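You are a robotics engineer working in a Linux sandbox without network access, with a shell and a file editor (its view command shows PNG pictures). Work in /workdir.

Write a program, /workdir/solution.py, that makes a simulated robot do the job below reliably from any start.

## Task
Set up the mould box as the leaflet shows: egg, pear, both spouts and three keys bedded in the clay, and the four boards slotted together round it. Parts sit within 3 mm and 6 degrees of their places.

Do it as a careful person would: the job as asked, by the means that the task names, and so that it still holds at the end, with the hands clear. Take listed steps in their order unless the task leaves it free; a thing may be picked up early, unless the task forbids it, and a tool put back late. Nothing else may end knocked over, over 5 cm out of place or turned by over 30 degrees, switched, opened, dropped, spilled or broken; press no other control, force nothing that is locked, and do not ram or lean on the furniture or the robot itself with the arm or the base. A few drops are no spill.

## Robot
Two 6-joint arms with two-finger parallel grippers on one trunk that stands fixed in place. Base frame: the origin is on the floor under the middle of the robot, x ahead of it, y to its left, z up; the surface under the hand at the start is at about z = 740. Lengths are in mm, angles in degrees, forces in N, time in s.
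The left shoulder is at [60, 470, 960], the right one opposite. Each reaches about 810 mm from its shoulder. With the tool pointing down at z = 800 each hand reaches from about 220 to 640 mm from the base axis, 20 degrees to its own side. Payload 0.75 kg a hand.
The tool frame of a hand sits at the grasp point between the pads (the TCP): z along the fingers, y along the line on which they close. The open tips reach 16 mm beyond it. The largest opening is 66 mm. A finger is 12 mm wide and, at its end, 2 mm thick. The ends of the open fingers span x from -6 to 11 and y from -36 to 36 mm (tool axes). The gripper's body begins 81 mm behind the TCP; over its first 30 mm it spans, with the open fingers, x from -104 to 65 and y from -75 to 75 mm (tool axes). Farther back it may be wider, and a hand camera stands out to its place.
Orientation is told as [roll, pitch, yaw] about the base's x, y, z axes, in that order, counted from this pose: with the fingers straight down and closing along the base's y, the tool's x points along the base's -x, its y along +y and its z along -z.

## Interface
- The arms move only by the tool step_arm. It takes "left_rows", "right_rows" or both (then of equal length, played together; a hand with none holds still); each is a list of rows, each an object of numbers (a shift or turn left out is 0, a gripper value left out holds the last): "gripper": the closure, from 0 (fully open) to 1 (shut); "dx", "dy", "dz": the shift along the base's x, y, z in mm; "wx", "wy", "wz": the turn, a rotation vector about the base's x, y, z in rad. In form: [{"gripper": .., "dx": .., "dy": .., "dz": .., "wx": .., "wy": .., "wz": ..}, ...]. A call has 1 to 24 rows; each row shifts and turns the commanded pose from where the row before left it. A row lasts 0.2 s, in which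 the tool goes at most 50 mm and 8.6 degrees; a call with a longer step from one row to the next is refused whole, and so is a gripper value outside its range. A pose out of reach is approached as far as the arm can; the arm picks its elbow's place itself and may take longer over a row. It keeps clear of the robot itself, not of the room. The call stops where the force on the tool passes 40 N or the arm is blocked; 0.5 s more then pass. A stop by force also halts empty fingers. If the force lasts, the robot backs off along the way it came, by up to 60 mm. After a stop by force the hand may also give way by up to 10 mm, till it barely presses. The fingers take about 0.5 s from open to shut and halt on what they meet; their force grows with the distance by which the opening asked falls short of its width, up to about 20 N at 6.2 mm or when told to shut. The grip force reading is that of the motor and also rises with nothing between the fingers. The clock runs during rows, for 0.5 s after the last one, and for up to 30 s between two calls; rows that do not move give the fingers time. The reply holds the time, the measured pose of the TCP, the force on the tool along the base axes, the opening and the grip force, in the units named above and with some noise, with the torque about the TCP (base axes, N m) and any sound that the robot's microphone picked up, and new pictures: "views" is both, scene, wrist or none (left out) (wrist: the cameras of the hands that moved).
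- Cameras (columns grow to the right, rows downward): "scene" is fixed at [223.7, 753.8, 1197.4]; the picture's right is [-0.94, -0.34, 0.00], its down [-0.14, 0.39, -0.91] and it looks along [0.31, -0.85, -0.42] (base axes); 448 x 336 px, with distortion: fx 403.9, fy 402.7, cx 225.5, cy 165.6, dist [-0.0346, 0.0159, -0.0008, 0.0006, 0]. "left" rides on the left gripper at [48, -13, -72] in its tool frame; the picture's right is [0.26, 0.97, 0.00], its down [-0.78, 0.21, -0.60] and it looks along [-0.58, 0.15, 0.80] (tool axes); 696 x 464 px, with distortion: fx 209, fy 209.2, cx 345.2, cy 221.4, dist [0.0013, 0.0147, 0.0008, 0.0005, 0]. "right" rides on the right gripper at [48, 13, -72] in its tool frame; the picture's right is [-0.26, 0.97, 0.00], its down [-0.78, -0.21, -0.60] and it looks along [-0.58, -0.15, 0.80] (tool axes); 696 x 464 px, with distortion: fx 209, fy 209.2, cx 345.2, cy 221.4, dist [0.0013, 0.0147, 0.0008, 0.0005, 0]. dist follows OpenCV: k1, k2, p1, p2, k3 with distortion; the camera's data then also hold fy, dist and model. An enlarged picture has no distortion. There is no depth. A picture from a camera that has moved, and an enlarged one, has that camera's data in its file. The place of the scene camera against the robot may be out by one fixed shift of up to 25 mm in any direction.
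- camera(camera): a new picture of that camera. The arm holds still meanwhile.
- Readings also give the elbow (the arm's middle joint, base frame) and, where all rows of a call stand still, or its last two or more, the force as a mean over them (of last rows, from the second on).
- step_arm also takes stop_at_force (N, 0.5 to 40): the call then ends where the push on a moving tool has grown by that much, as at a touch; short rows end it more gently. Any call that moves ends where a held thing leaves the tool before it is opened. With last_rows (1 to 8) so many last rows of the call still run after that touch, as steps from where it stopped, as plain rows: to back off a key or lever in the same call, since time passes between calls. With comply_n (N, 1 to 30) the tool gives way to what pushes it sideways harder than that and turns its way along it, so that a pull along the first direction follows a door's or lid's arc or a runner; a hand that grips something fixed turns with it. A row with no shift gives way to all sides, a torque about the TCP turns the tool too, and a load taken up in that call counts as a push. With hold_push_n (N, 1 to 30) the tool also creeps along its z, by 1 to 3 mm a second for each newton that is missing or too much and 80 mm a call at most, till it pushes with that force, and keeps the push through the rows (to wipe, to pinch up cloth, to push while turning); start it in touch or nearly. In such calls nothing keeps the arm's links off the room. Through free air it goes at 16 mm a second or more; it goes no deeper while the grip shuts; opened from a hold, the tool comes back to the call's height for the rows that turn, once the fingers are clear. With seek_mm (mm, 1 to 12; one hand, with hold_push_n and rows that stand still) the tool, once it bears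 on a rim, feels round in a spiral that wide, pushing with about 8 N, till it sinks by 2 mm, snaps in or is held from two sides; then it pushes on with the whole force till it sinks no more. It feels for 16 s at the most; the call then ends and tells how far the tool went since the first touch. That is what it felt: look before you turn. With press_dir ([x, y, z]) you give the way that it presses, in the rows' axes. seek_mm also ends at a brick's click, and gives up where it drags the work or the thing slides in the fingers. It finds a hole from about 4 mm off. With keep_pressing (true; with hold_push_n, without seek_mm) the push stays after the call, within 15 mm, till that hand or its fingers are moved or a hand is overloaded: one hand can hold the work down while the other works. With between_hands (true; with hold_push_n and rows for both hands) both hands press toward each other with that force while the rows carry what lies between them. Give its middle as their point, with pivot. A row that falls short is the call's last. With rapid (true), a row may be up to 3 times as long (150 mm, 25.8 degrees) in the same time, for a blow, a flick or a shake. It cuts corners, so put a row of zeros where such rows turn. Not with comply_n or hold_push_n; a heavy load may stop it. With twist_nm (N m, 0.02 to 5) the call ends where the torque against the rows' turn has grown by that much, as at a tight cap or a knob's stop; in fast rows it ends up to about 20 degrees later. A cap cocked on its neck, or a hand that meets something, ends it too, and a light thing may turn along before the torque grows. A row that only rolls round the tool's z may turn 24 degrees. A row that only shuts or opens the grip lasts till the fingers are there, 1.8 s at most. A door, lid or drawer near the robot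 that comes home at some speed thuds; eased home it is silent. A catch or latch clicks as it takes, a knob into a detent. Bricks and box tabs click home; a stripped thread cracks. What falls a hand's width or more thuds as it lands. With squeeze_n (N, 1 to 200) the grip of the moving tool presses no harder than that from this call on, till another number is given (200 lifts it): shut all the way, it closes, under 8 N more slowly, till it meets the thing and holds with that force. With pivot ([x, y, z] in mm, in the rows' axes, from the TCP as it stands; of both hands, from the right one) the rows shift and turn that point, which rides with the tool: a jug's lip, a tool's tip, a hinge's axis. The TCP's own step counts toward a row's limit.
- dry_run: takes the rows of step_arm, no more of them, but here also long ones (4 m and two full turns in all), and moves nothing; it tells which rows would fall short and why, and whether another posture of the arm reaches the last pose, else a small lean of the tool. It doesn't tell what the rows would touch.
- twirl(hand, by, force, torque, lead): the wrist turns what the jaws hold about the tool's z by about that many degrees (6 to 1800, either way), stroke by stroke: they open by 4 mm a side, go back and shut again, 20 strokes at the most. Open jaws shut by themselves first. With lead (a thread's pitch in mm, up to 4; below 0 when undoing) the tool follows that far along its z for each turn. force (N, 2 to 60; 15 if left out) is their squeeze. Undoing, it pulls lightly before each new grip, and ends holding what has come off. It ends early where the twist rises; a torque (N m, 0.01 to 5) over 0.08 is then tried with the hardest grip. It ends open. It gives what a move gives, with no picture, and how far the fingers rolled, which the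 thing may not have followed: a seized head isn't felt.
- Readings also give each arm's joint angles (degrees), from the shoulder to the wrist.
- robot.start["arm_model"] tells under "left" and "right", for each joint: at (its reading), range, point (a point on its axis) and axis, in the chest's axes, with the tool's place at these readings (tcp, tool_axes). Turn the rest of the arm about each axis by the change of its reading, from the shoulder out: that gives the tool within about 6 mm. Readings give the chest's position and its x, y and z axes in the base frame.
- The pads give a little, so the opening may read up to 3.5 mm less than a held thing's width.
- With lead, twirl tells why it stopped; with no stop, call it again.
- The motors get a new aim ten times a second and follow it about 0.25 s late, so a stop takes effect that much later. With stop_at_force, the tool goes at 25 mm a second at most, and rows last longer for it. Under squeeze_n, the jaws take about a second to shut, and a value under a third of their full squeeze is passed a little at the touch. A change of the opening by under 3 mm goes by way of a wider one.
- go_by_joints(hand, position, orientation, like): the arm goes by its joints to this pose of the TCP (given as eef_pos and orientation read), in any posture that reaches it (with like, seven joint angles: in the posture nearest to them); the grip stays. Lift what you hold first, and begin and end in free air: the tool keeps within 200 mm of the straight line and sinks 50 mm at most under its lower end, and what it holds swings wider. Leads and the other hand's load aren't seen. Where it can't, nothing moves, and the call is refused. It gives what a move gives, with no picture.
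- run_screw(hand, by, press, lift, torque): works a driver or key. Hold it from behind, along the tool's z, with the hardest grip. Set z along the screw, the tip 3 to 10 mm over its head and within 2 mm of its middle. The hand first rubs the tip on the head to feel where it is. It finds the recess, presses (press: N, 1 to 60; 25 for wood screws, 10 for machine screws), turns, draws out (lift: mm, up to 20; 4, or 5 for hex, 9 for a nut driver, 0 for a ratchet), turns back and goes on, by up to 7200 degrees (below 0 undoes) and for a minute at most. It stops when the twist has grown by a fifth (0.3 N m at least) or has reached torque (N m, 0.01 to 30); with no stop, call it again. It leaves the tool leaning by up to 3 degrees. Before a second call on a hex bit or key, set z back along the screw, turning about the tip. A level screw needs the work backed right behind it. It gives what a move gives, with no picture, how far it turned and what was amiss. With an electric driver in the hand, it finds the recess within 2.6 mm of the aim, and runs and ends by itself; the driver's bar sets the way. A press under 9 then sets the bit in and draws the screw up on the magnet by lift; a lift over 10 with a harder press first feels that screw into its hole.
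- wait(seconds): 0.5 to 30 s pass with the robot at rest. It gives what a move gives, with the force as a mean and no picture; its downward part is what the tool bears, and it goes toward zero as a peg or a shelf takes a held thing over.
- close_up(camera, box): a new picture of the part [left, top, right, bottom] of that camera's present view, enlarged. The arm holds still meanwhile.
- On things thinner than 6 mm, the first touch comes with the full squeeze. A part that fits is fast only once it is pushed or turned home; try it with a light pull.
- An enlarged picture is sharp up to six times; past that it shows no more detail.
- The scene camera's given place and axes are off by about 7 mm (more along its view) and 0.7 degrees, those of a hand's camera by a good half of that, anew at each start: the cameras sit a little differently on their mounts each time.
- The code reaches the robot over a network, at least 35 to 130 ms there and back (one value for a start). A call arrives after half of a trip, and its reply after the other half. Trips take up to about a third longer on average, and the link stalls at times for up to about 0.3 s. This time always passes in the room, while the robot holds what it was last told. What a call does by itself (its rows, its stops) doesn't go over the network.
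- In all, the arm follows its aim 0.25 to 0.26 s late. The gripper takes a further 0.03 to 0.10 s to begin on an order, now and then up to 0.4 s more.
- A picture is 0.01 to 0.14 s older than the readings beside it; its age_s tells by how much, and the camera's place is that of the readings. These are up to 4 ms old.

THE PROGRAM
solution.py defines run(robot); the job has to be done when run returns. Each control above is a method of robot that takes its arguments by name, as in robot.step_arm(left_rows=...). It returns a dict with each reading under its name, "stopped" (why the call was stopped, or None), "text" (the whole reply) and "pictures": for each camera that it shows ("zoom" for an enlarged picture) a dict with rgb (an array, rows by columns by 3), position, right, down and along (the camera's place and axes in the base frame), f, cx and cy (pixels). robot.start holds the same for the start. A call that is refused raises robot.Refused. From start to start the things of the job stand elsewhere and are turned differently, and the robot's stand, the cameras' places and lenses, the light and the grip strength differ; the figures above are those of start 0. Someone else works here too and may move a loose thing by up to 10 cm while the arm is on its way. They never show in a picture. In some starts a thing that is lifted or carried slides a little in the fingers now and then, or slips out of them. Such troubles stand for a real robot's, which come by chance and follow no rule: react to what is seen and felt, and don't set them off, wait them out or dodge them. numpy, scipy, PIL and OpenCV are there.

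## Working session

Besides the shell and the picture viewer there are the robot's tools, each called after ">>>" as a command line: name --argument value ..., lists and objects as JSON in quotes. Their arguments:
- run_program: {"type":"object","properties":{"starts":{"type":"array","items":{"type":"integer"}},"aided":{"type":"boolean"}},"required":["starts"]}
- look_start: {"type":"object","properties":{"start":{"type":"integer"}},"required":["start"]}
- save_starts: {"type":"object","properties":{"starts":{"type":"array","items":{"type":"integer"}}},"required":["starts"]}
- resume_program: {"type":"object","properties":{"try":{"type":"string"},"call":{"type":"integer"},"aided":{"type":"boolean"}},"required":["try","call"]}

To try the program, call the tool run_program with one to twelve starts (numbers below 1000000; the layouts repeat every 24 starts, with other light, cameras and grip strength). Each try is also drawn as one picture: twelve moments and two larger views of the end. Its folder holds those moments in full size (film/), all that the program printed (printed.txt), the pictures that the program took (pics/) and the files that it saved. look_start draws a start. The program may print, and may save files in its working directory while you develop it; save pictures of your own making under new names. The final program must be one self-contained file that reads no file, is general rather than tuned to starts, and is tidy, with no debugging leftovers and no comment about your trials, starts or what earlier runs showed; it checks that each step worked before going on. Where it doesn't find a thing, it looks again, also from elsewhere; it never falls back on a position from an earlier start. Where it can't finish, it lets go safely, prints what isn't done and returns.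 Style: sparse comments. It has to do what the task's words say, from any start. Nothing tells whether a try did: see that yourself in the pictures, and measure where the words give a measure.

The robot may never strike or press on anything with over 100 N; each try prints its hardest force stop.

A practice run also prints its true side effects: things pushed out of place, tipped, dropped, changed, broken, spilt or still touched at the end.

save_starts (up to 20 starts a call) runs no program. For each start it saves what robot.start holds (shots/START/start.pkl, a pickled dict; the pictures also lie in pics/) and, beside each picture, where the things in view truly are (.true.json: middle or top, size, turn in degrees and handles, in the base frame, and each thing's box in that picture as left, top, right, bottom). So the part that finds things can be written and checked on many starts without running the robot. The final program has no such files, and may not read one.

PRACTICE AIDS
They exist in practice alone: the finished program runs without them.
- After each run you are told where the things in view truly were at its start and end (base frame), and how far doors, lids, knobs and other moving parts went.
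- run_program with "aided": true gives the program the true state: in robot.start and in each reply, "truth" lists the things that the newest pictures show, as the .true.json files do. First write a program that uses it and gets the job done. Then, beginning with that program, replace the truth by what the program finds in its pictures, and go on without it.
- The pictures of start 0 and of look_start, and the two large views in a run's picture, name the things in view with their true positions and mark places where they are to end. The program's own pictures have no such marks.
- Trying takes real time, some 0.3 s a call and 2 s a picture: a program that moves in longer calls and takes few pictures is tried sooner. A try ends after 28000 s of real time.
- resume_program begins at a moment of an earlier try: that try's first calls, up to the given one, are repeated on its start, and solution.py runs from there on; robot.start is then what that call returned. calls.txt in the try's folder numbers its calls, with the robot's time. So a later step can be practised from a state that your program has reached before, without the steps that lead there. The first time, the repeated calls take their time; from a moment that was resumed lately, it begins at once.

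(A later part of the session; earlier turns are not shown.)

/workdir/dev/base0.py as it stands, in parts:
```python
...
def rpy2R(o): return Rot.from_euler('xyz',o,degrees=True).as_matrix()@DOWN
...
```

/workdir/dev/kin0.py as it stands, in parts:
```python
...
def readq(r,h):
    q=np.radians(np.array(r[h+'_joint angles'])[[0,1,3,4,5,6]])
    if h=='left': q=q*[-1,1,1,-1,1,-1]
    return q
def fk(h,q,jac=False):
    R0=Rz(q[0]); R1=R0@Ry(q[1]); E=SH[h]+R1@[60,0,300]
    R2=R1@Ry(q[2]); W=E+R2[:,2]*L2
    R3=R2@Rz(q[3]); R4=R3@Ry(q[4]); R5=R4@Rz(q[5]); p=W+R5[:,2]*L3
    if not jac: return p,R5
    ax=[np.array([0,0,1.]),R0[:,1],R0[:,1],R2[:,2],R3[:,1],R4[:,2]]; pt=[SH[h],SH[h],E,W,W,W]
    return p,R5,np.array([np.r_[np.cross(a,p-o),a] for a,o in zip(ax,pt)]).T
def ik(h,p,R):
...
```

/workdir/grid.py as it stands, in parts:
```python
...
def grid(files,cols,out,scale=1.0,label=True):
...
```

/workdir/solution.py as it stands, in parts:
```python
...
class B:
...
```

>>> run_program --starts '[1,8]'

```text
start 1: the program ran to its end; ended at 219 s after 140 calls; force stops 0; side effects: none; picture: runs/008_start1/film.png
truly, at the start (base frame, mm): mould board middle [552.0, -1.0, 763.0], turned 10.0 degrees; clay egg middle [383.0, -418.0, 759.0], turned -84.0 degrees; pouring spout middle [473.0, -239.0, 774.0], turned -98.0 degrees; clay pear middle [332.0, -150.0, 757.0], turned -146.0 degrees; pouring spout middle [457.0, -348.0, 774.0], turned -98.0 degrees; mould key middle [523.0, -458.0, 753.0], turned 113.0 degrees; mould key middle [552.0, -399.0, 753.0], turned 125.0 degrees; mould key middle [670.0, -228.0, 753.0], turned 128.0 degrees; long board middle [313.0, 254.0, 788.0], turned -98.0 degrees; short board middle [359.0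, 248.0, 788.0], turned -98.0 degrees; long board middle [404.0, 242.0, 788.0], turned -98.0 degrees; short board middle [450.0, 235.0, 788.0], turned -98.0 degrees; board rack middle [381.0, 245.0, 754.0], turned -98.0 degrees; model rest middle [456.0, -262.0, 755.0], turned -98.0 degrees; key block middle [555.0, -235.0, 748.0], turned -90.0 degrees
truly, at the end (base frame, mm): mould board middle [552.0, -1.0, 763.0], turned 10.0 degrees; clay egg middle [383.0, -418.0, 759.0], turned -84.0 degrees; pouring spout middle [473.0, -239.0, 774.0], turned -98.0 degrees; clay pear middle [332.0, -150.0, 757.0], turned -146.0 degrees; pouring spout middle [457.0, -348.0, 774.0], turned -98.0 degrees; mould key middle [523.0, -458.0, 753.0], turned 113.0 degrees; mould key middle [552.0, -399.0, 753.0], turned 125.0 degrees; mould key middle [670.0, -228.0, 753.0], turned 128.0 degrees; long board middle [313.0, 254.0, 788.0], turned -98.0 degrees; short board middle [359.0, 248.0, 788.0], turned -98.0 degrees; long board middle [404.0, 242.0, 788.0], turned -98.0 degrees; short board middle [450.0, 235.0, 788.0], turned -98.0 degrees; board rack middle [381.0, 245.0, 754.0], turned -98.0 degrees; leaflet middle [814.0, 3.0, 873.0], turned -86.0 degrees; model rest middle [456.0, -262.0, 755.0], turned -98.0 degrees; key block middle [555.0, -235.0, 748.0], turned -90.0 degrees

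start 8: the program ran to its end; ended at 219 s after 140 calls; force stops 0; side effects: none; picture: runs/008_start8/film.png
truly, at the start (base frame, mm): mould board middle [348.0, 45.0, 763.0], turned 102.0 degrees; clay egg middle [421.0, -189.0, 759.0], turned 116.0 degrees; pouring spout middle [526.0, -199.0, 774.0], turned -86.0 degrees; clay pear middle [621.0, -312.0, 757.0], turned -121.0 degrees; pouring spout middle [534.0, -309.0, 774.0], turned -86.0 degrees; mould key middle [688.0, -228.0, 753.0], turned -16.0 degrees; mould key middle [673.0, -184.0, 753.0], turned 137.0 degrees; mould key middle [376.0, -135.0, 753.0], turned -153.0 degrees; long board middle [576.0, 296.0, 788.0], turned -127.0 degrees; short board middle [613.0, 269.0, 788.0], turned -127.0 degrees; long board middle [650.0, 241.0, 788.0], turned -127.0 degrees; short board middle [687.0, 214.0, 788.0], turned -127.0 degrees
truly, at the end (base frame, mm): mould board middle [348.0, 45.0, 763.0], turned 102.0 degrees; clay egg middle [421.0, -189.0, 759.0], turned 116.0 degrees; pouring spout middle [526.0, -199.0, 774.0], turned -86.0 degrees; clay pear middle [621.0, -312.0, 757.0], turned -121.0 degrees; pouring spout middle [534.0, -309.0, 774.0], turned -86.0 degrees; mould key middle [688.0, -228.0, 753.0], turned -16.0 degrees; mould key middle [673.0, -184.0, 753.0], turned 137.0 degrees; mould key middle [376.0, -135.0, 753.0], turned -153.0 degrees; long board middle [576.0, 296.0, 788.0], turned -127.0 degrees; short board middle [613.0, 269.0, 788.0], turned -127.0 degrees; long board middle [650.0, 241.0, 788.0], turned -127.0 degrees; short board middle [687.0, 214.0, 788.0], turned -127.0 degrees; board rack middle [631.0, 255.0, 754.0], turned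 -127.0 degrees; model rest middle [514.0, -225.0, 755.0], turned -86.0 degrees; leaflet middle [885.0, 37.0, 873.0], turned -90.0 degrees; key block middle [605.0, -185.0, 748.0], turned -90.0 degrees
```

```bash
cd /workdir; python3 -c "import matplotlib; print(matplotlib.__version__)"; pip list 2>/dev/null | head -30; which gcc g++ cc; cat > dev/plot.py <<'E'
import numpy as np,cv2
COL=[(200,0,0),(0,0,220),(0,150,0),(200,0,200),(0,150,200),(120,120,0),(0,0,0),(120,120,120)]
def plot(series,title='',w=330,h=240,dots=False,ylim=None):
    im=np.full((h,w,3),255,np.uint8)
    X=np.concatenate([np.asarray(s[0],float) for s in series]);Y=np.concatenate([np.asarray(s[1],float) for s in series])
    x0,x1,y0,y1=X.min(),X.max()+1e-9,Y.min(),Y.max()+1e-9
    if ylim: y0,y1=ylim
    f=lambda x,y:np.c_[38+(np.asarray(x)-x0)/(x1-x0)*(w-45),h-18-(np.asarray(y)-y0)/(y1-y0)*(h-38)].astype(np.int32)
    for t in np.linspace(0,1,5):
        a=f([x0,x1],[y0+t*(y1-y0)]*2); cv2.line(im,tuple(a[0]),tuple(a[1]),(225,225,225)); cv2.putText(im,'%.2f'%(y0+t*(y1-y0)),(0,a[0][1]+3),0,.33,(0,0,0))
        a=f([x0+t*(x1-x0)]*2,[y0,y1]); cv2.line(im,tuple(a[0]),tuple(a[1]),(225,225,225)); cv2.putText(im,'%.3g'%(x0+t*(x1-x0)),(a[0][0]-14,h-4),0,.33,(0,0,0))
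    for k,s in enumerate(series):
        p=f(s[0],s[1])
        if not dots: cv2.polylines(im,[p],False,COL[k%8],1,cv2.LINE_AA)
        for a in p: cv2.circle(im,tuple(a),1,COL[k%8],-1)
    cv2.putText(im,title,(40,12),0,.45,(0,0,0)); return im
def sheet(ims,cols,out='/workdir/v/a.png'):
    ims=list(ims)
    while len(ims)%cols: ims.append(np.zeros_like(ims[0]))
    cv2.imwrite(out,np.vstack([np.hstack(ims[i:i+cols]) for i in range(0,len(ims),cols)]))
E
python3 - <<'E'
import sys; sys.path.insert(0,'dev')
from kin0 import *; from base0 import rpy2R; from plot import *
import pickle
ims=[]
O=[pickle.load(open(f'runs/008_start{s}/out.pkl','rb')) for s in (1,8)]
segs=[]
for out in O:
    sg=[];cur=None
    for tag,h,p,R,r in out:
        if tag=='go': cur=None; continue
        if cur is None: cur=[]; sg.append(cur)
        qc=ik(h,p,R); q=readq(r,h); _,_,J=fk(h,q,True)
        tau=J.T@np.r_[np.array(r[h+'_ft_force'])/1000,r[h+'_moment']]
        cur.append(np.r_[np.degrees(qc),np.degrees(q),tau])
    segs.append([np.array(s) for s in sg])
for k in range(3):
    for j in range(6):
        ims.append(plot([(s[k][:,j]-s[k][-1,j],s[k][:,j]-s[k][:,6+j]) for s in segs],f'pose{k} joint{j} cmd-q vs cmd'))
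for j in range(6):
    ims.append(plot([(s[k][:,j]-s[k][:,6+j],s[k][:,12+j]) for s in segs for k in range(3)],f'joint{j} tau vs cmd-q',dots=True))
sheet(ims,6)
E
```

```text
Traceback (most recent call last):
  File "<string>", line 1, in <module>
    import matplotlib; print(matplotlib.__version__)
    ^^^^^^^^^^^^^^^^^
ModuleNotFoundError: No module named 'matplotlib'
which: no gcc in (/usr/local/sbin:/usr/local/bin:/usr/sbin:/usr/bin:/sbin:/bin)
which: no g++ in (/usr/local/sbin:/usr/local/bin:/usr/sbin:/usr/bin:/sbin:/bin)
which: no cc in (/usr/local/sbin:/usr/local/bin:/usr/sbin:/usr/bin:/sbin:/bin)
```

View /workdir/v/a.png

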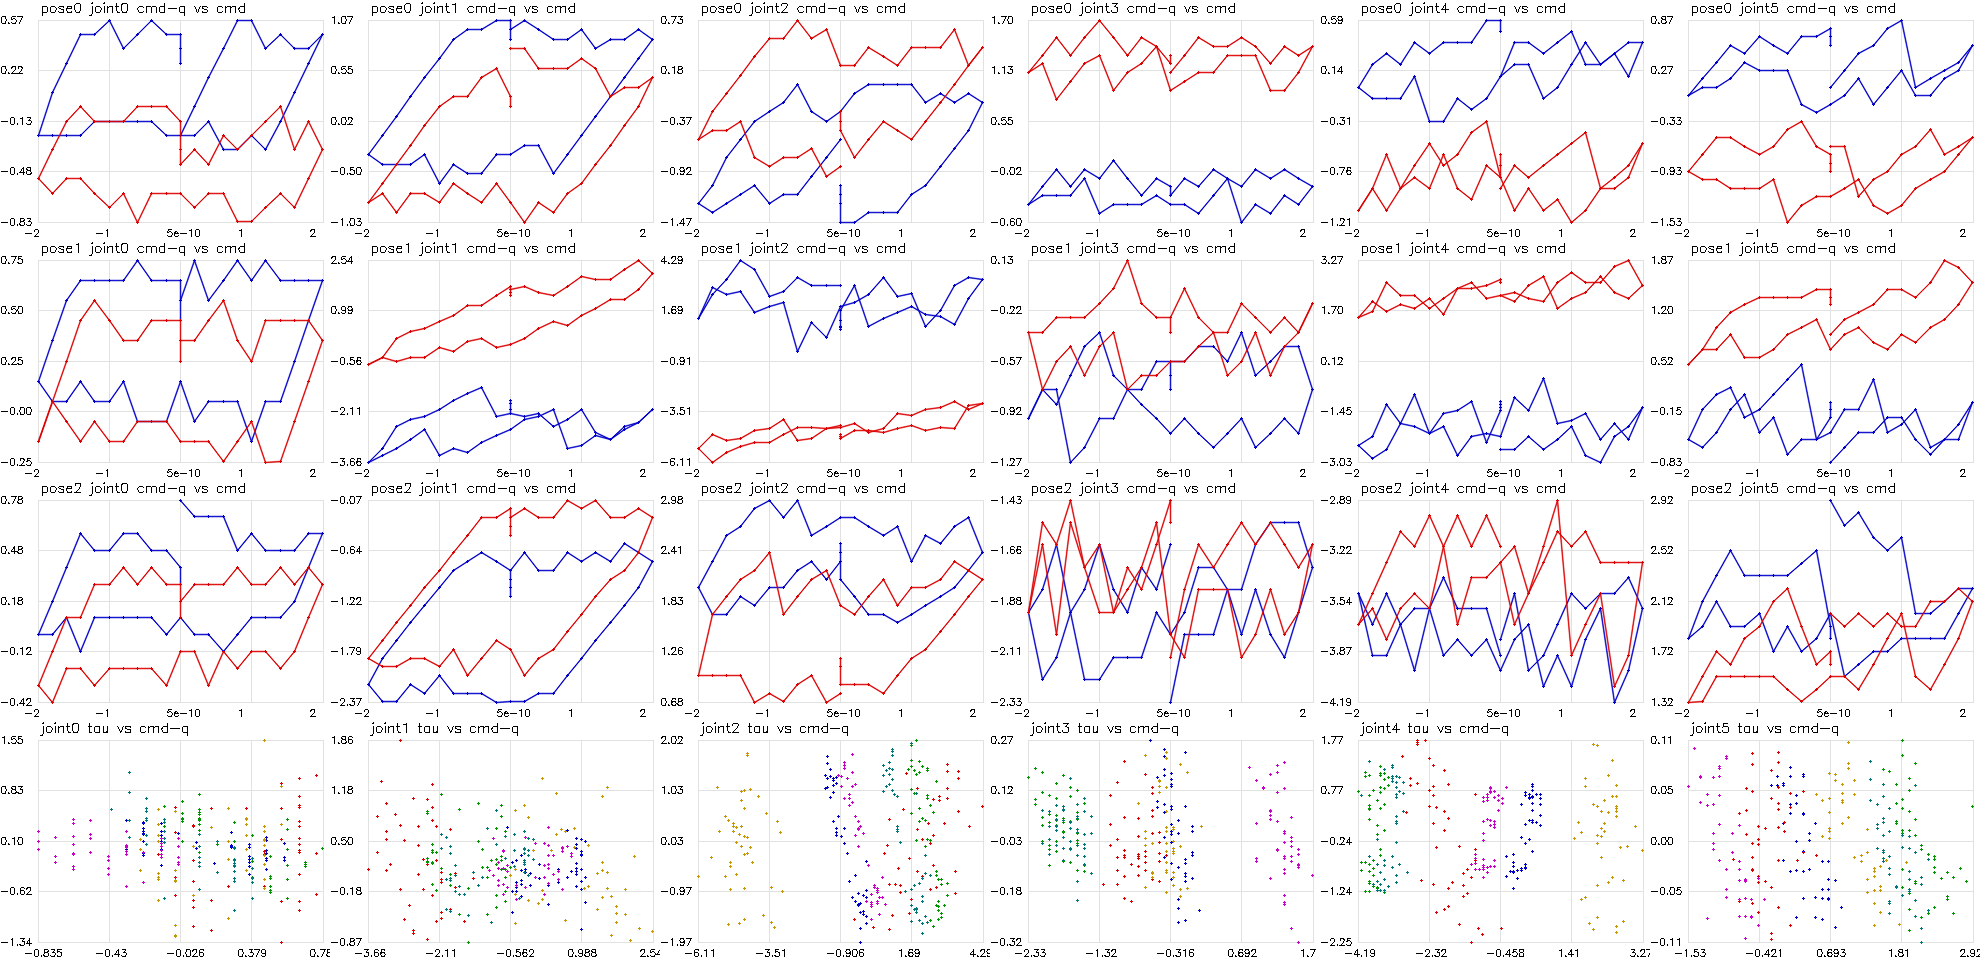

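```bash
cd /workdir; python3 - <<'E'
import sys; sys.path.insert(0,'dev')
from kin0 import *; from base0 import rpy2R; from plot import *
import pickle
np.set_printoptions(precision=2,suppress=True,linewidth=170)
out=pickle.load(open(f'runs/008_start1/out.pkl','rb'))
prev=None
for tag,h,p,R,r in out[:47]:
    qc=np.degrees(ik(h,p,R)); pm=np.array(r[h+'_eef_pos']); Rm=rpy2R(r[h+'_orientation']); q=np.degrees(ik(h,pm,Rm))
    if prev is not None: print(tag,r['time_s'],'dq',q-prev[0],'dp',pm-prev[1],'dpc',p-prev[2],r[h+'_ft_force'],r[h+'_moment'])
    prev=(q,pm,p)
E
```

```text
loop 3.0 dq [-0.01 -0.    0.05 -0.   -0.05  0.09] dp [-0.1 -0.1 -0.2] dpc [0. 0. 0.] [0.6, 1.0, 1.8] [-0.01, 0.04, -0.04]
loop 3.8 dq [ 0.02  0.18 -0.02  0.    0.06  0.02] dp [-0.3  0.  -1.1] dpc [-0.61  1.86 -0.41] [-0.8, 0.2, 1.1] [-0.04, 0.04, 0.01]
loop 4.6 dq [-0.04  0.22  0.12  0.36  0.06 -0.11] dp [-1.4  0.2 -2. ] dpc [-0.62  1.86 -0.41] [-1.6, -1.4, 0.6] [0.0, -0.05, -0.02]
loop 5.4 dq [ 0.04  0.34 -0.1  -0.05  0.34  0.17] dp [-0.9 -0.3 -1.8] dpc [-0.63  1.86 -0.4 ] [-3.0, -1.7, 0.2] [0.0, 0.0, 0.06]
loop 6.2 dq [-0.01  0.19 -0.13  0.36  0.12 -0.08] dp [-0.3  1.  -0.6] dpc [-0.64  1.86 -0.4 ] [-3.4, -2.4, 0.4] [0.01, -0.06, 0.04]
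loop 7.0 dq [ 0.24  0.12 -0.06  0.31  0.03  0.09] dp [-1.   2.3 -0.5] dpc [-0.65  1.86 -0.4 ] [-2.8, -2.2, -0.4] [-0.06, -0.04, 0.07]
loop 7.8 dq [ 0.43  0.36 -0.38 -0.08  0.5   0.97] dp [-1.1  2.4 -0.6] dpc [-0.66  1.86 -0.4 ] [-3.0, -2.3, 0.2] [0.03, -0.06, 0.03]
loop 8.6 dq [ 0.07  0.12 -0.12  0.36  0.17  0.1 ] dp [-0.7  1.4 -0.2] dpc [-0.67  1.86 -0.4 ] [-3.3, -2.1, 0.3] [-0.02, -0.06, 0.08]
loop 9.4 dq [ 0.34  0.15 -0.17 -0.04  0.15  0.26] dp [-0.7  2.  -0.2] dpc [-0.68  1.86 -0.4 ] [-2.9, -1.6, -0.7] [-0.01, -0.03, 0.06]
loop 10.2 dq [ 0.15  0.14 -0.13  0.37  0.15  0.08] dp [-0.9  1.9 -0.3] dpc [-0.69  1.86 -0.4 ] [-3.4, -3.1, -0.6] [-0.03, -0.01, 0.03]
loop 11.0 dq [ 0.08  0.27 -0.28  0.26  0.22 -0.03] dp [-0.1  1.5 -0.5] dpc [-0.7   1.86 -0.4 ] [-2.9, -2.3, -1.0] [0.01, -0.08, 0.08]
loop 11.8 dq [ 0.02 -0.02  0.    0.    0.01  0.02] dp [-0.1  0.1  0.1] dpc [ 0.7  -1.86  0.4 ] [-2.5, -1.4, -1.4] [0.0, -0.08, 0.03]
loop 12.6 dq [ 0.01  0.04 -0.03 -0.21 -0.36  0.  ] dp [ 1.5  0.1 -0.2] dpc [ 0.69 -1.86  0.4 ] [-0.5, -0.4, -0.1] [0.01, 0.05, 0.03]
loop 13.4 dq [ 0.02 -0.01  0.02 -0.05 -0.09  0.05] dp [0.2 0.1 0. ] dpc [ 0.68 -1.86  0.4 ] [1.3, 1.4, 0.8] [0.02, 0.08, 0.02]
loop 14.2 dq [-0.08  0.02 -0.01 -0.22 -0.34 -0.38] dp [ 1.7 -0.5 -0.1] dpc [ 0.67 -1.86  0.4 ] [2.3, 1.4, -0.7] [-0.02, 0.09, -0.06]
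loop 15.0 dq [-0.31 -0.01  0.04 -0.06 -0.1  -0.38] dp [ 1.2 -1.9 -0.1] dpc [ 0.66 -1.86  0.4 ] [2.9, 2.9, -0.2] [-0.02, 0.07, -0.07]
loop 15.8 dq [ 0.02 -0.05  0.19 -0.71 -0.04 -0.05] dp [ 0.1 -2.3 -0.6] dpc [ 0.65 -1.86  0.4 ] [4.0, 3.4, -0.1] [-0.01, 0.04, -0.03]
loop 16.6 dq [-0.27 -0.01  0.01 -0.   -0.   -0.07] dp [ 0.8 -1.6  0. ] dpc [ 0.64 -1.86  0.4 ] [2.2, 1.3, 0.8] [0.01, 0.01, -0.07]
loop 17.4 dq [-0.4  -0.48  0.45  0.09 -0.46 -0.45] dp [ 0.6 -2.4  1.1] dpc [ 0.63 -1.86  0.4 ] [3.8, 2.3, -0.7] [-0.05, 0.08, -0.04]
loop 18.2 dq [-0.08 -0.19  0.26 -0.36 -0.25 -0.01] dp [ 0.3 -1.7  0. ] dpc [ 0.62 -1.86  0.41] [3.8, 1.7, -0.9] [-0.01, 0.04, -0.02]
loop 19.0 dq [-0.17 -0.07  0.12 -0.21 -0.18 -0.18] dp [ 0.8 -1.6 -0.1] dpc [ 0.61 -1.86  0.41] [3.1, 2.8, -1.4] [0.01, 0.03, -0.06]
loop 19.8 dq [-0.22 -0.24  0.06 -0.21  0.04 -0.02] dp [ 0.7 -2.   1.3] dpc [ 0.6  -1.86  0.41] [3.6, 2.8, -0.5] [-0.04, 0.04, -0.06]
loop 20.6 dq [-0.29 -0.03  0.07 -0.15 -0.08 -0.22] dp [ 1.  -2.2 -0.1] dpc [ 0.59 -1.86  0.41] [4.0, 2.1, -0.1] [-0.02, 0.06, -0.06]
loop 21.4 dq [-0.25 -0.14  0.19 -0.21 -0.2  -0.65] dp [ 0.7 -2.2  0. ] dpc [ 0.58 -1.87  0.41] [3.0, 2.2, -1.0] [0.01, 0.07, -0.07]
loop 22.3 dq [-0.16 -0.27  0.21 -0.2  -0.08 -0.26] dp [ 0.1 -1.8  0.8] dpc [ 0.57 -1.87  0.41] [4.1, 3.1, -0.3] [0.01, 0.07, -0.03]
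loop 23.1 dq [-0.17 -0.15  0.24 -0.1  -0.27 -0.12] dp [ 0.3 -1.4 -0.1] dpc [ 0.56 -1.86  0.41] [2.4, 1.5, -2.2] [0.01, 0.03, -0.03]
loop 23.9 dq [-0.27 -0.39  0.3  -0.54 -0.47 -0.4 ] dp [ 1.7 -3.   1.2] dpc [ 0.55 -1.86  0.41] [4.3, 1.3, -0.3] [0.01, 0.08, -0.01]
loop 24.7 dq [-0.02 -0.06  0.04 -0.15 -0.03  0.15] dp [ 0.2 -0.6  0.2] dpc [ 0.54 -1.86  0.41] [4.0, 2.3, -0.4] [0.03, 0.08, -0.05]
loop 25.5 dq [-0.24 -0.29  0.37 -0.09 -0.27 -0.19] dp [-0.1 -2.1  0.2] dpc [ 0.53 -1.86  0.41] [5.2, 3.3, -0.4] [-0.02, 0.03, -0.07]
loop 26.3 dq [-0.24 -0.11  0.1  -0.2  -0.13 -0.14] dp [ 0.9 -2.   0.3] dpc [ 0.52 -1.86  0.41] [3.7, 1.7, -1.1] [0.01, 0.07, -0.08]
loop 27.1 dq [-0.17 -0.33  0.43 -0.14 -0.38 -0.1 ] dp [-0.2 -1.8  0.2] dpc [ 0.51 -1.86  0.41] [3.6, 2.4, -0.9] [0.02, 0.03, -0.06]
loop 27.9 dq [-0.06 -0.03  0.04  0.   -0.01 -0.06] dp [ 0.  -0.4  0. ] dpc [-0.51  1.86 -0.41] [3.3, 1.7, -0.8] [0.02, -0.02, 0.0]
loop 28.7 dq [-0.    0.04 -0.06  0.05  0.11 -0.03] dp [-0.1  0.1  0. ] dpc [-0.52  1.86 -0.41] [0.6, 0.3, -0.3] [0.03, -0.07, 0.0]
loop 29.7 dq [-0.04 -0.   -0.05  0.4   0.34 -0.04] dp [-1.2  0.5  0.2] dpc [-0.53  1.86 -0.41] [-0.7, 0.0, 0.3] [-0.02, -0.04, 0.05]
loop 30.5 dq [ 0.25 -0.07  0.09 -0.06 -0.1   0.38] dp [-0.7  1.3  0.1] dpc [-0.54  1.86 -0.41] [-0.8, -0.2, 0.2] [0.03, -0.02, 0.06]
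loop 31.3 dq [ 0.12  0.05 -0.1   0.3   0.37  0.07] dp [-1.4  1.2  0.1] dpc [-0.55  1.86 -0.41] [-2.8, -1.8, 0.4] [0.02, -0.04, 0.04]
loop 32.1 dq [ 0.4  -0.01 -0.05 -0.    0.06  0.2 ] dp [-1.   2.4  0.3] dpc [-0.56  1.86 -0.41] [-2.1, -1.9, -0.7] [-0.06, -0.06, 0.05]
loop 32.9 dq [-0.03  0.01 -0.15  0.45  0.29  0.24] dp [-0.6  1.   0.6] dpc [-0.57  1.87 -0.41] [-3.0, -1.9, -0.5] [0.02, -0.08, 0.08]
loop 33.7 dq [ 0.12  0.27 -0.21  0.35  0.13  0.05] dp [-0.3  1.9 -0.8] dpc [-0.58  1.87 -0.41] [-4.1, -1.9, -0.2] [0.0, -0.05, 0.05]
loop 34.5 dq [ 0.36  0.15 -0.1  -0.06  0.09  0.28] dp [-0.8  2.  -0.5] dpc [-0.59  1.86 -0.41] [-2.9, -2.1, 0.5] [0.01, -0.01, 0.06]
loop 35.3 dq [ 0.14  0.19 -0.2   0.46  0.15  0.02] dp [-0.6  2.3 -0.3] dpc [-0.6   1.86 -0.41] [-2.5, -2.4, -0.9] [-0.02, -0.06, 0.09]
wait 43.9 dq [ 0.13  0.12 -0.28 -0.05  0.07  0.15] dp [0.9 1.2 0.5] dpc [-0.  0.  0.] [-2.2, -1.7, 0.0] [0.0, -0.05, 0.05]
wait 52.5 dq [ 0.06 -0.02 -0.03  0.05 -0.08 -0.07] dp [0.2 0.7 0.3] dpc [0. 0. 0.] [-1.2, -1.0, 0.3] [-0.01, -0.03, 0.02]
wait 61.1 dq [ 0.06  0.05 -0.07 -0.    0.02  0.06] dp [0.1 0.5 0. ] dpc [0. 0. 0.] [-0.6, 0.2, -0.5] [-0.02, -0.03, 0.06]
wait 69.7 dq [ 0.01  0.    0.04  0.   -0.04  0.01] dp [-0.1  0.  -0.2] dpc [0. 0. 0.] [-0.7, -0.3, 0.4] [0.01, -0.01, 0.02]
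go 73.3 dq [  5.38  52.54 -83.5   30.76  15.13 -86.9 ] dp [162.7 258.3  -8.7] dpc [160. 260.   0.] [-7.2, -4.6, -0.2] [0.05, -0.05, -0.03]
```

```bash
cd /workdir; python3 - <<'E'
import sys; sys.path.insert(0,'dev')
from base0 import *; from grid import grid
import cv2
np.set_printoptions(precision=3,suppress=True,linewidth=170)
for i in range(0,24,2):
    s=pickle.load(open(f'shots/{i}/start.pkl','rb'))
    for h in ('left','right')[i//2%2:][:1]:
        p=s['pictures'][h]; R=rpy2R(s[h+'_orientation'])
        print(i,h,R.T@(p['position']-s[h+'_eef_pos']),R.T@p['right'],R.T@p['along'],p['f'],p['fy'],p['cx'],p['cy'],p['dist'],p['rgb'].shape[:2])
grid([f'shots/{i}/pics/000_right.png' for i in (2,3,7,9,13,18,19,22,23)],3,'v/a.png',0.9,False)
E
```

```text
0 left [ 47.499 -12.478 -71.278] [0.256 0.967 0.   ] [-0.578  0.153  0.802] 209.0 209.2 345.2 221.4 [0.001 0.015 0.001 0.001 0.   ] (464, 696)
2 right [ 48.701  12.251 -72.822] [-0.256  0.967 -0.001] [-0.577 -0.152  0.802] 209.0 209.2 345.2 221.4 [0.001 0.015 0.001 0.001 0.   ] (464, 696)
4 left [ 47.72  -14.072 -71.624] [0.258 0.966 0.001] [-0.577  0.153  0.802] 209.0 209.2 345.2 221.4 [0.001 0.015 0.001 0.001 0.   ] (464, 696)
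6 right [ 49.067  11.944 -72.703] [-0.255  0.967  0.003] [-0.578 -0.155  0.801] 209.0 209.2 345.2 221.4 [0.001 0.015 0.001 0.001 0.   ] (464, 696)
8 left [ 49.498 -13.556 -71.7  ] [ 0.256  0.967 -0.001] [-0.577  0.153  0.803] 209.0 209.2 345.2 221.4 [0.001 0.015 0.001 0.001 0.   ] (464, 696)
10 right [ 49.438  13.263 -72.585] [-0.257  0.966 -0.001] [-0.577 -0.152  0.802] 209.0 209.2 345.2 221.4 [0.001 0.015 0.001 0.001 0.   ] (464, 696)
12 left [ 47.023 -13.271 -71.518] [ 0.257  0.966 -0.001] [-0.577  0.154  0.802] 209.0 209.2 345.2 221.4 [0.001 0.015 0.001 0.001 0.   ] (464, 696)
14 right [ 47.485  13.252 -72.675] [-0.256  0.967  0.002] [-0.576 -0.155  0.803] 209.0 209.2 345.2 221.4 [0.001 0.015 0.001 0.001 0.   ] (464, 696)
16 left [ 48.855 -13.215 -71.866] [0.255 0.967 0.001] [-0.577  0.151  0.802] 209.0 209.2 345.2 221.4 [0.001 0.015 0.001 0.001 0.   ] (464, 696)
18 right [ 49.014  13.496 -73.037] [-0.256  0.967 -0.001] [-0.577 -0.152  0.803] 209.0 209.2 345.2 221.4 [0.001 0.015 0.001 0.001 0.   ] (464, 696)
20 left [ 46.928 -12.737 -71.641] [ 0.257  0.967 -0.   ] [-0.576  0.153  0.803] 209.0 209.2 345.2 221.4 [0.001 0.015 0.001 0.001 0.   ] (464, 696)
22 right [ 47.453  12.321 -72.408] [-0.254  0.967  0.001] [-0.577 -0.152  0.802] 209.0 209.2 345.2 221.4 [0.001 0.015 0.001 0.001 0.   ] (464, 696)
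```

View /workdir/v/a.png

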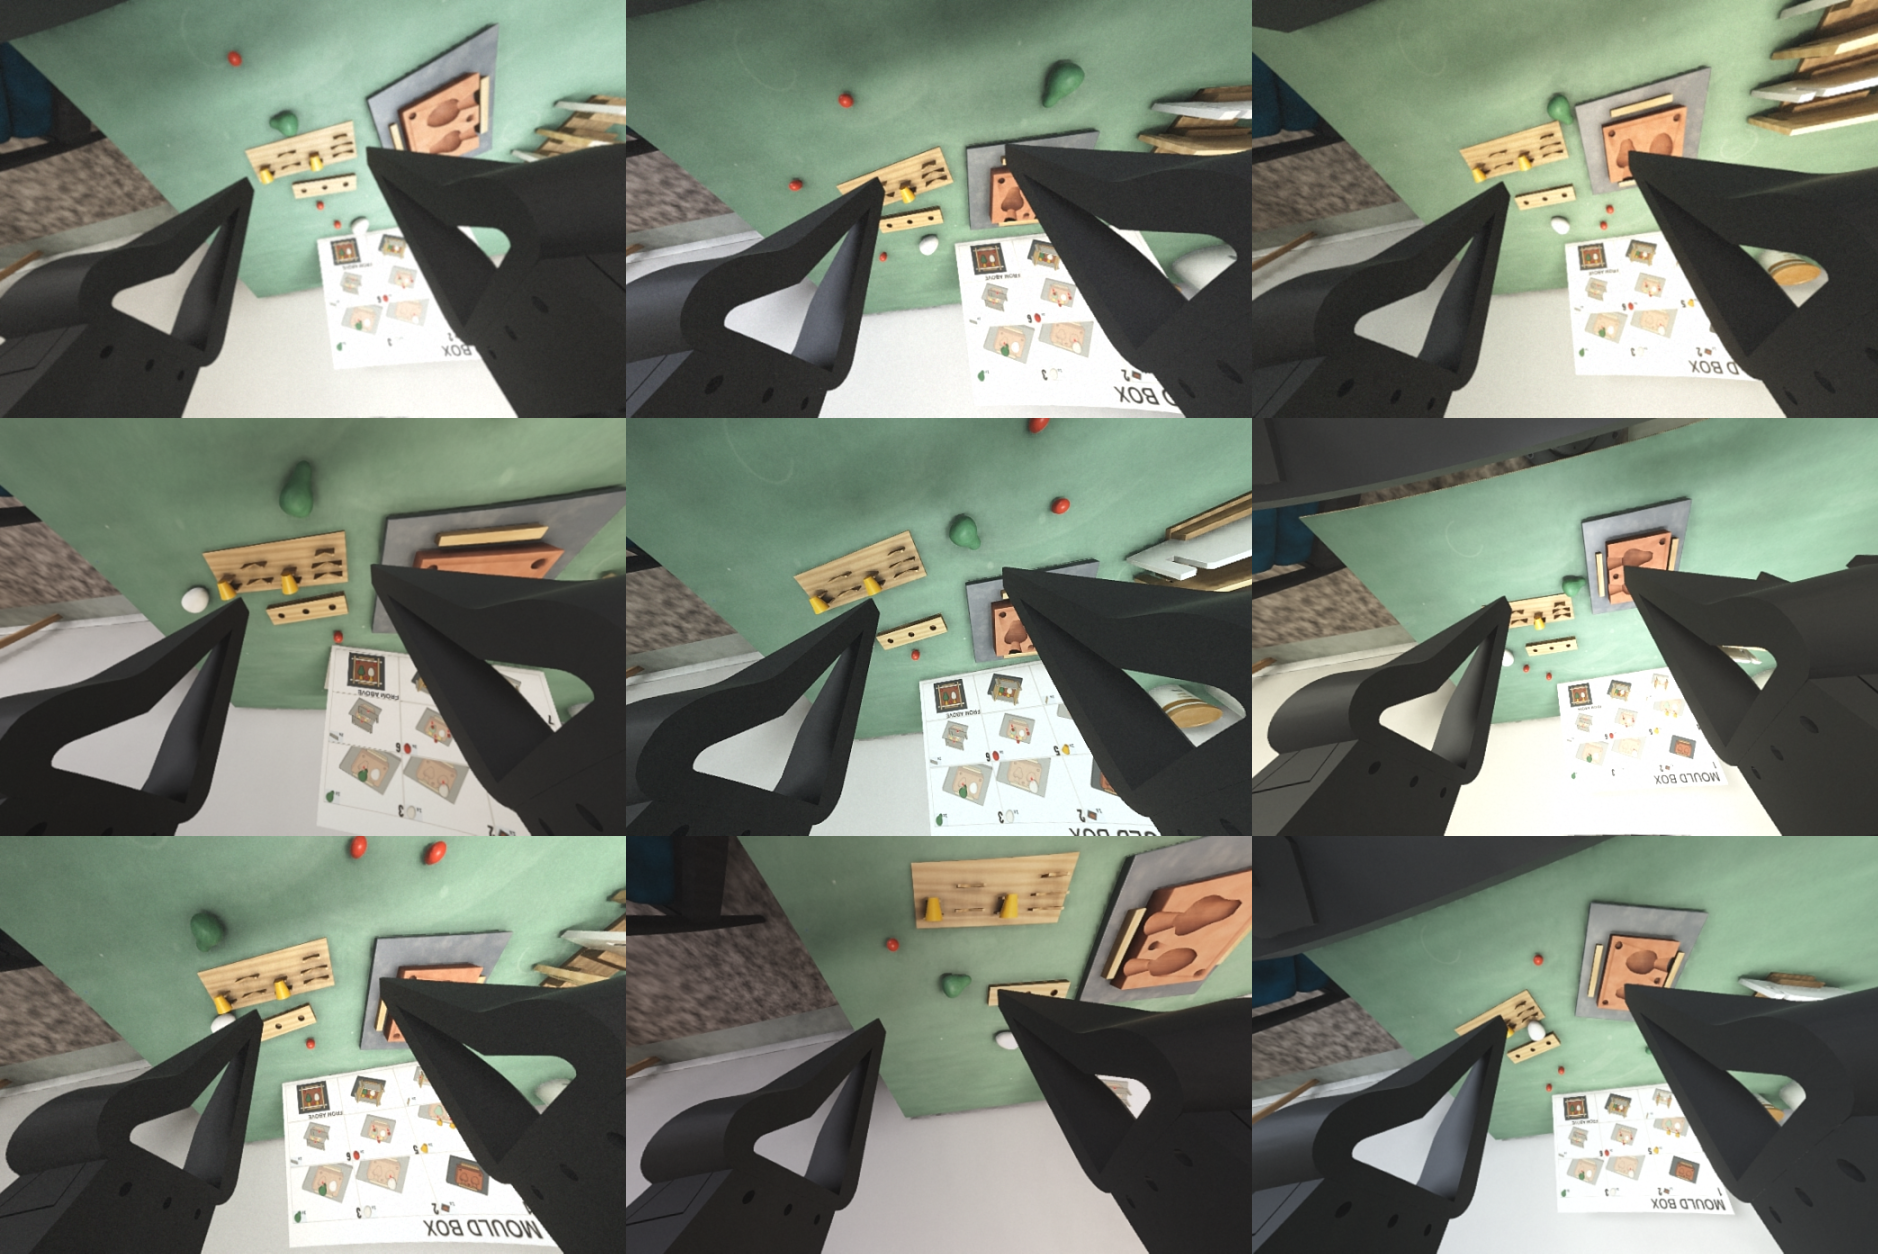

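```bash
cd /workdir; cat > dev/p1_math.py <<'E'
import itertools

import cv2
import numpy as np
from scipy.spatial.transform import Rotation

DEG = np.pi / 180
X, Y, Z = np.eye(3)
HANDS = ("left", "right")
TABLE = 740.0


class Trouble(Exception):
    """A step did not work."""


# ---------------------------------------------------------------- geometry

def norm(v):
    return np.linalg.norm(v, axis=-1)


def unit(v):
    v = np.asarray(v, float)
    return v / np.maximum(norm(v), 1e-12)[..., None]


def rot(vector):
    return cv2.Rodrigues(np.asarray(vector, float))[0]


def rotvec(R):
    return Rotation.from_matrix(R[:3, :3]).as_rotvec()


def frame(p=(0, 0, 0), R=np.eye(3)):
    T = np.eye(4)
    T[:3, :3], T[:3, 3] = R, p
    return T


def flat(x, y, yaw, z=TABLE):
    return frame((x, y, z), rot(Z * yaw))


def inv(T):
    return frame(-T[:3, :3].T @ T[:3, 3], T[:3, :3].T)


def apply(T, points):
    return np.asarray(points, float) @ T[:3, :3].T + T[:3, 3]


def nudge(six):
    return frame(six[:3], rot(six[3:]))


def as_six(T):
    return np.r_[T[:3, 3], rotvec(T)]


def shifted(T, by):
    return frame(T[:3, 3] + by, T[:3, :3])


def heading(v):
    return np.arctan2(v[1], v[0])


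def angle(a, b):
    return np.arccos(np.clip(unit(a) @ unit(b), -1, 1))


def wrap(a, period=2 * np.pi):
    return (a + period / 2) % period - period / 2


def turn_onto(a, b):
    return rot(unit(np.cross(a, b)) * angle(a, b))


def blend(A, B, t):
    turn = rotvec(B[:3, :3] @ A[:3, :3].T)
    return frame(A[:3, 3] + t * (B[:3, 3] - A[:3, 3]), rot(turn * t) @ A[:3, :3])


def hand_axes(yaw, lean=0.0, toward=0.0):
    """Tool axes: fingers down at this yaw, then tipped by lean toward a heading."""
    tip = rot(lean * np.array([np.sin(toward), -np.cos(toward), 0]))
    return tip @ rot(Z * yaw) @ np.diag([-1.0, 1, -1])


# -------------------------------------------------------------- kinematics

SHOULDER = {"left": np.array([60.0, 470, 960]), "right": np.array([60.0, -470, 960])}
UPPER_ARM = np.array([60.0, 0, 300])
FOREARM, HAND = 300.0, 199.5
JOINT_LOW = np.array([-170, -100, 5, -170, -100, -170]) * DEG
JOINT_HIGH = np.array([170, 68.5, 170, 170, 122, 170]) * DEG


def forward(hand, q):
    """The tool's frame, and each joint's axis and a point on it."""
    R, axes, points, p = np.eye(3), [], [], SHOULDER[hand]
    links = (0 * Z, UPPER_ARM, FOREARM * Z, 0 * Z, 0 * Z, HAND * Z)
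    for value, axis, link in zip(q, (Z, Y, Y, Z, Y, Z), links):
        axes.append(R @ axis)
        points.append(p)
        R = R @ rot(axis * value)
        p = p + R @ link
    return frame(p, R), np.array(axes), np.array(points)


def inverse(hand, T):
    """Joints (elbow up) for one frame or a stack, and the wrist's distance from the shoulder."""
    R = T[..., :3, :3]
    w = T[..., :3, 3] - HAND * R[..., 2] - SHOULDER[hand]
    span, upper, crank = norm(w), norm(UPPER_ARM), np.arctan2(UPPER_ARM[0], UPPER_ARM[2])
    q0 = np.arctan2(w[..., 1], w[..., 0])
    q1 = np.arctan2(norm(w[..., :2]), w[..., 2]) - crank - np.arccos(
        np.clip((upper**2 + span**2 - FOREARM**2) / (2 * upper * span), -1, 1))
    q2 = crank + np.arccos(np.clip((span**2 - upper**2 - FOREARM**2) / (2 * upper * FOREARM), -1, 1))
    c0, s0, c, s = np.cos(q0), np.sin(q0), np.cos(q1 + q2), np.sin(q1 + q2)
    fore = np.stack([np.stack(row, -1) for row in ((c0 * c, s0 * c, -s), (-s0, c0, 0 * s), (c0 * s, s0 * s, c))], -2)
    M = fore @ R
    return np.stack([q0, q1, q2, np.arctan2(M[..., 1, 2], M[..., 0, 2]), np.arccos(np.clip(M[..., 2, 2], -1, 1)),
                     np.arctan2(M[..., 2, 1], -M[..., 2, 0])], -1), span


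def jacobian(hand, q, point):
    _, axes, points = forward(hand, q)
    return np.vstack([np.cross(axes, point - points).T, axes.T])
E
cat > dev/exp_cal.py <<'E'
import pickle
DEAD=np.array([.32,.68,.6,.17,.17,.25])*DEG
class A:
    def __init__(s,robot,h,log):
        s.r,s.h,s.log=robot,h,log; s.read(robot.start); s.cmd=s.T.copy(); s.slack=np.zeros(6)
    def read(s,r):
        s.last=r; s.T=frame(r[s.h+'_eef_pos'],Rotation.from_euler('xyz',r[s.h+'_orientation'],degrees=True).as_matrix()@np.diag([-1.,1,-1])); s.q=inverse(s.h,s.T)[0]
    def sync(s,T):
        o=Rotation.from_matrix(T[:3,:3]@np.diag([-1.,1,-1])).as_euler('xyz',degrees=True)
        r=s.r.go_by_joints(hand=s.h,position=T[:3,3].tolist(),orientation=o.tolist(),like=s.last[s.h+'_joint angles'])
        s.cmd=T.copy(); s.read(r); print('sync',r['time_s'],r['stopped'],np.round(s.T[:3,3]-T[:3,3],1),np.round(rotvec(s.T[:3,:3]@T[:3,:3].T)/DEG,1))
    def play(s,poses,pad=0,**k):
        rows=[];q0=s.q;c0=inverse(s.h,s.cmd)[0]
        for T in poses:
            d=np.r_[T[:3,3]-s.cmd[:3,3],rotvec(T[:3,:3]@s.cmd[:3,:3].T)]; s.cmd=T
            rows.append(dict(zip(('dx','dy','dz','wx','wy','wz'),d.tolist())))
        rows+=[{'dx':0.}]*pad
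        for i in range(0,len(rows),24):
            r=s.r.step_arm(**{s.h+'_rows':rows[i:i+24]},**k)
            if r['stopped']: print('STOP',r['stopped'])
        s.read(r)
        dq=s.q-q0; dc=inverse(s.h,s.cmd)[0]-c0
        s.slack=np.where(abs(dq)>1*DEG,np.sign(dq),np.clip(s.slack+(dc-dq)/DEAD,-1,1))
        s.log.append(('move',s.h,s.cmd,s.q,s.slack,r['time_s'],r[s.h+'_ft_force']))
    def goq(s,q,**k):
        q0=inverse(s.h,s.cmd)[0]
        ts=np.linspace(0,1,60); Ts=[forward(s.h,q0+t*(q-q0))[0] for t in ts]
        L=np.r_[0,np.cumsum([max(norm(a[:3,3]-b[:3,3])/40,norm(rotvec(a[:3,:3].T@b[:3,:3]))/.13) for a,b in zip(Ts,Ts[1:])])]
        n=int(np.ceil(L[-1]))
        s.play([forward(s.h,q0+np.interp(l,L,ts)*(q-q0))[0] for l in np.linspace(0,L[-1],n+1)[1:]],**k)
    def settle(s,q,tol=.5,n=10):
        goal=forward(s.h,q)[0]; errs=[]
        for i in range(n):
            e=norm(s.T[:3,3]-goal[:3,3]); ea=norm(rotvec(s.T[:3,:3].T@goal[:3,:3]))/DEG; errs.append(round(float(e),1))
            if e<tol and ea<.5: break
            err=q-s.q; J=jacobian(s.h,s.q,goal[:3,3]); eff=abs(err)*np.maximum(norm(J[:3].T),100)
            step=np.where(eff>.4*tol,.85*err+(np.sign(err)-s.slack)*DEAD*.85,0)
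            s.play([forward(s.h,inverse(s.h,s.cmd)[0]+step)[0]],pad=1)
        print('settle',errs)
def proj(pic,P):
    d=np.asarray(P)-pic['position']; z=d@pic['along']
    return np.c_[pic['cx']+pic['f']*(d@pic['right'])/z,pic['cy']+pic['f']*(d@pic['down'])/z]
def run(robot):
    log=[]; rng=np.random.default_rng(int(abs(robot.start['left_eef_pos'][0])*10))
    m=[t for t in robot.start['truth'] if t['name']=='mould board'][0]
    M=flat(*m['centre'][:2],m['yaw']*DEG)
    arms={h:A(robot,h,log) for h in HANDS}
    park={h:frame((260,s*480,1080),hand_axes(0)) for h,s in (('left',1),('right',-1))}
    mount={h:inv(arms[h].T)@frame(p['position'],np.c_[p['right'],p['down'],p['along']]) for h,p in robot.start['pictures'].items() if h!='scene'}
    log.append(('start',robot.start))
    try:
        for h,a in arms.items():
            log.append(('init',h,a.T,a.q)); a.goq(inverse(h,park[h])[0],pad=2); a.sync(park[h]); log.append(('sync',h,a.T,a.q))
        for h,a in arms.items():
            for g in (0,.35,.7,1.0):
                r=robot.step_arm(**{h+'_rows':[{'gripper':g},{'dx':0.},{'dx':0.}]},views='wrist'); a.read(r)
                log.append(('finger',h,r[h+'_finger_gap'],a.T,r['pictures'][h]))
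                log.append(('finger',h,r[h+'_finger_gap'],a.T,robot.close_up(camera=h,box=[200,120,500,320])['pictures']['zoom']))
            robot.step_arm(**{h+'_rows':[{'gripper':0.}]})
            k=0
            while k<14:
                R=hand_axes(rng.uniform(-np.pi,np.pi),rng.uniform(0,50)*DEG,heading(M[:3,3]-SHOULDER[h])+rng.normal()*.8)
                C=R@mount[h][:3,:3]; d=C@unit([rng.uniform(-.4,.4),rng.uniform(-.6,-.35),1])
                T=frame(apply(M,(0,0,40))-d*rng.uniform(190,340)-R@mount[h][:3,3],R)
                q,span=inverse(h,T)
                if span>592 or span<330 or (q<JOINT_LOW).any() or (q>JOINT_HIGH).any() or q[4]<25*DEG or abs(q[3])>80*DEG or T[2,3]<900 or T[0,3]>650 or T[0,3]<260 or d[2]>-.6 or apply(T,(-110,0,-90))[2]<890 or apply(T,(70,0,-80))[2]<890: continue
                k+=1
                up=inverse(h,frame(SHOULDER[h]+[380*np.cos(q[0]),380*np.sin(q[0]),90],hand_axes(q[0])))[0]; up[5]=q[5]
                a.goq(up); a.goq(q,pad=1); a.settle(q)
                Tc=a.T@mount[h]; pic=dict(position=Tc[:3,3],right=Tc[:3,0],down=Tc[:3,1],along=Tc[:3,2],f=209,cx=345,cy=221)
                uv=proj(pic,apply(M,[(x,y,z) for x in(-105,105) for y in(-95,95) for z in (16,46)]))
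                lo=np.maximum(uv.min(0)-8,0); hi=np.minimum(uv.max(0)+8,[696,300])
                r=robot.close_up(camera=h,box=[int(v) for v in np.r_[lo,hi]])
                log.append(('mould',h,a.q,a.slack,a.T,r['pictures']['zoom']))
                up[5]=q[5]; a.goq(up)
            a.goq(inverse(h,park[h])[0])
    finally:
        pickle.dump(log,open('log.pkl','wb'))
E
cat dev/p1_math.py dev/exp_cal.py > solution.py
```

```text
(no output)
```

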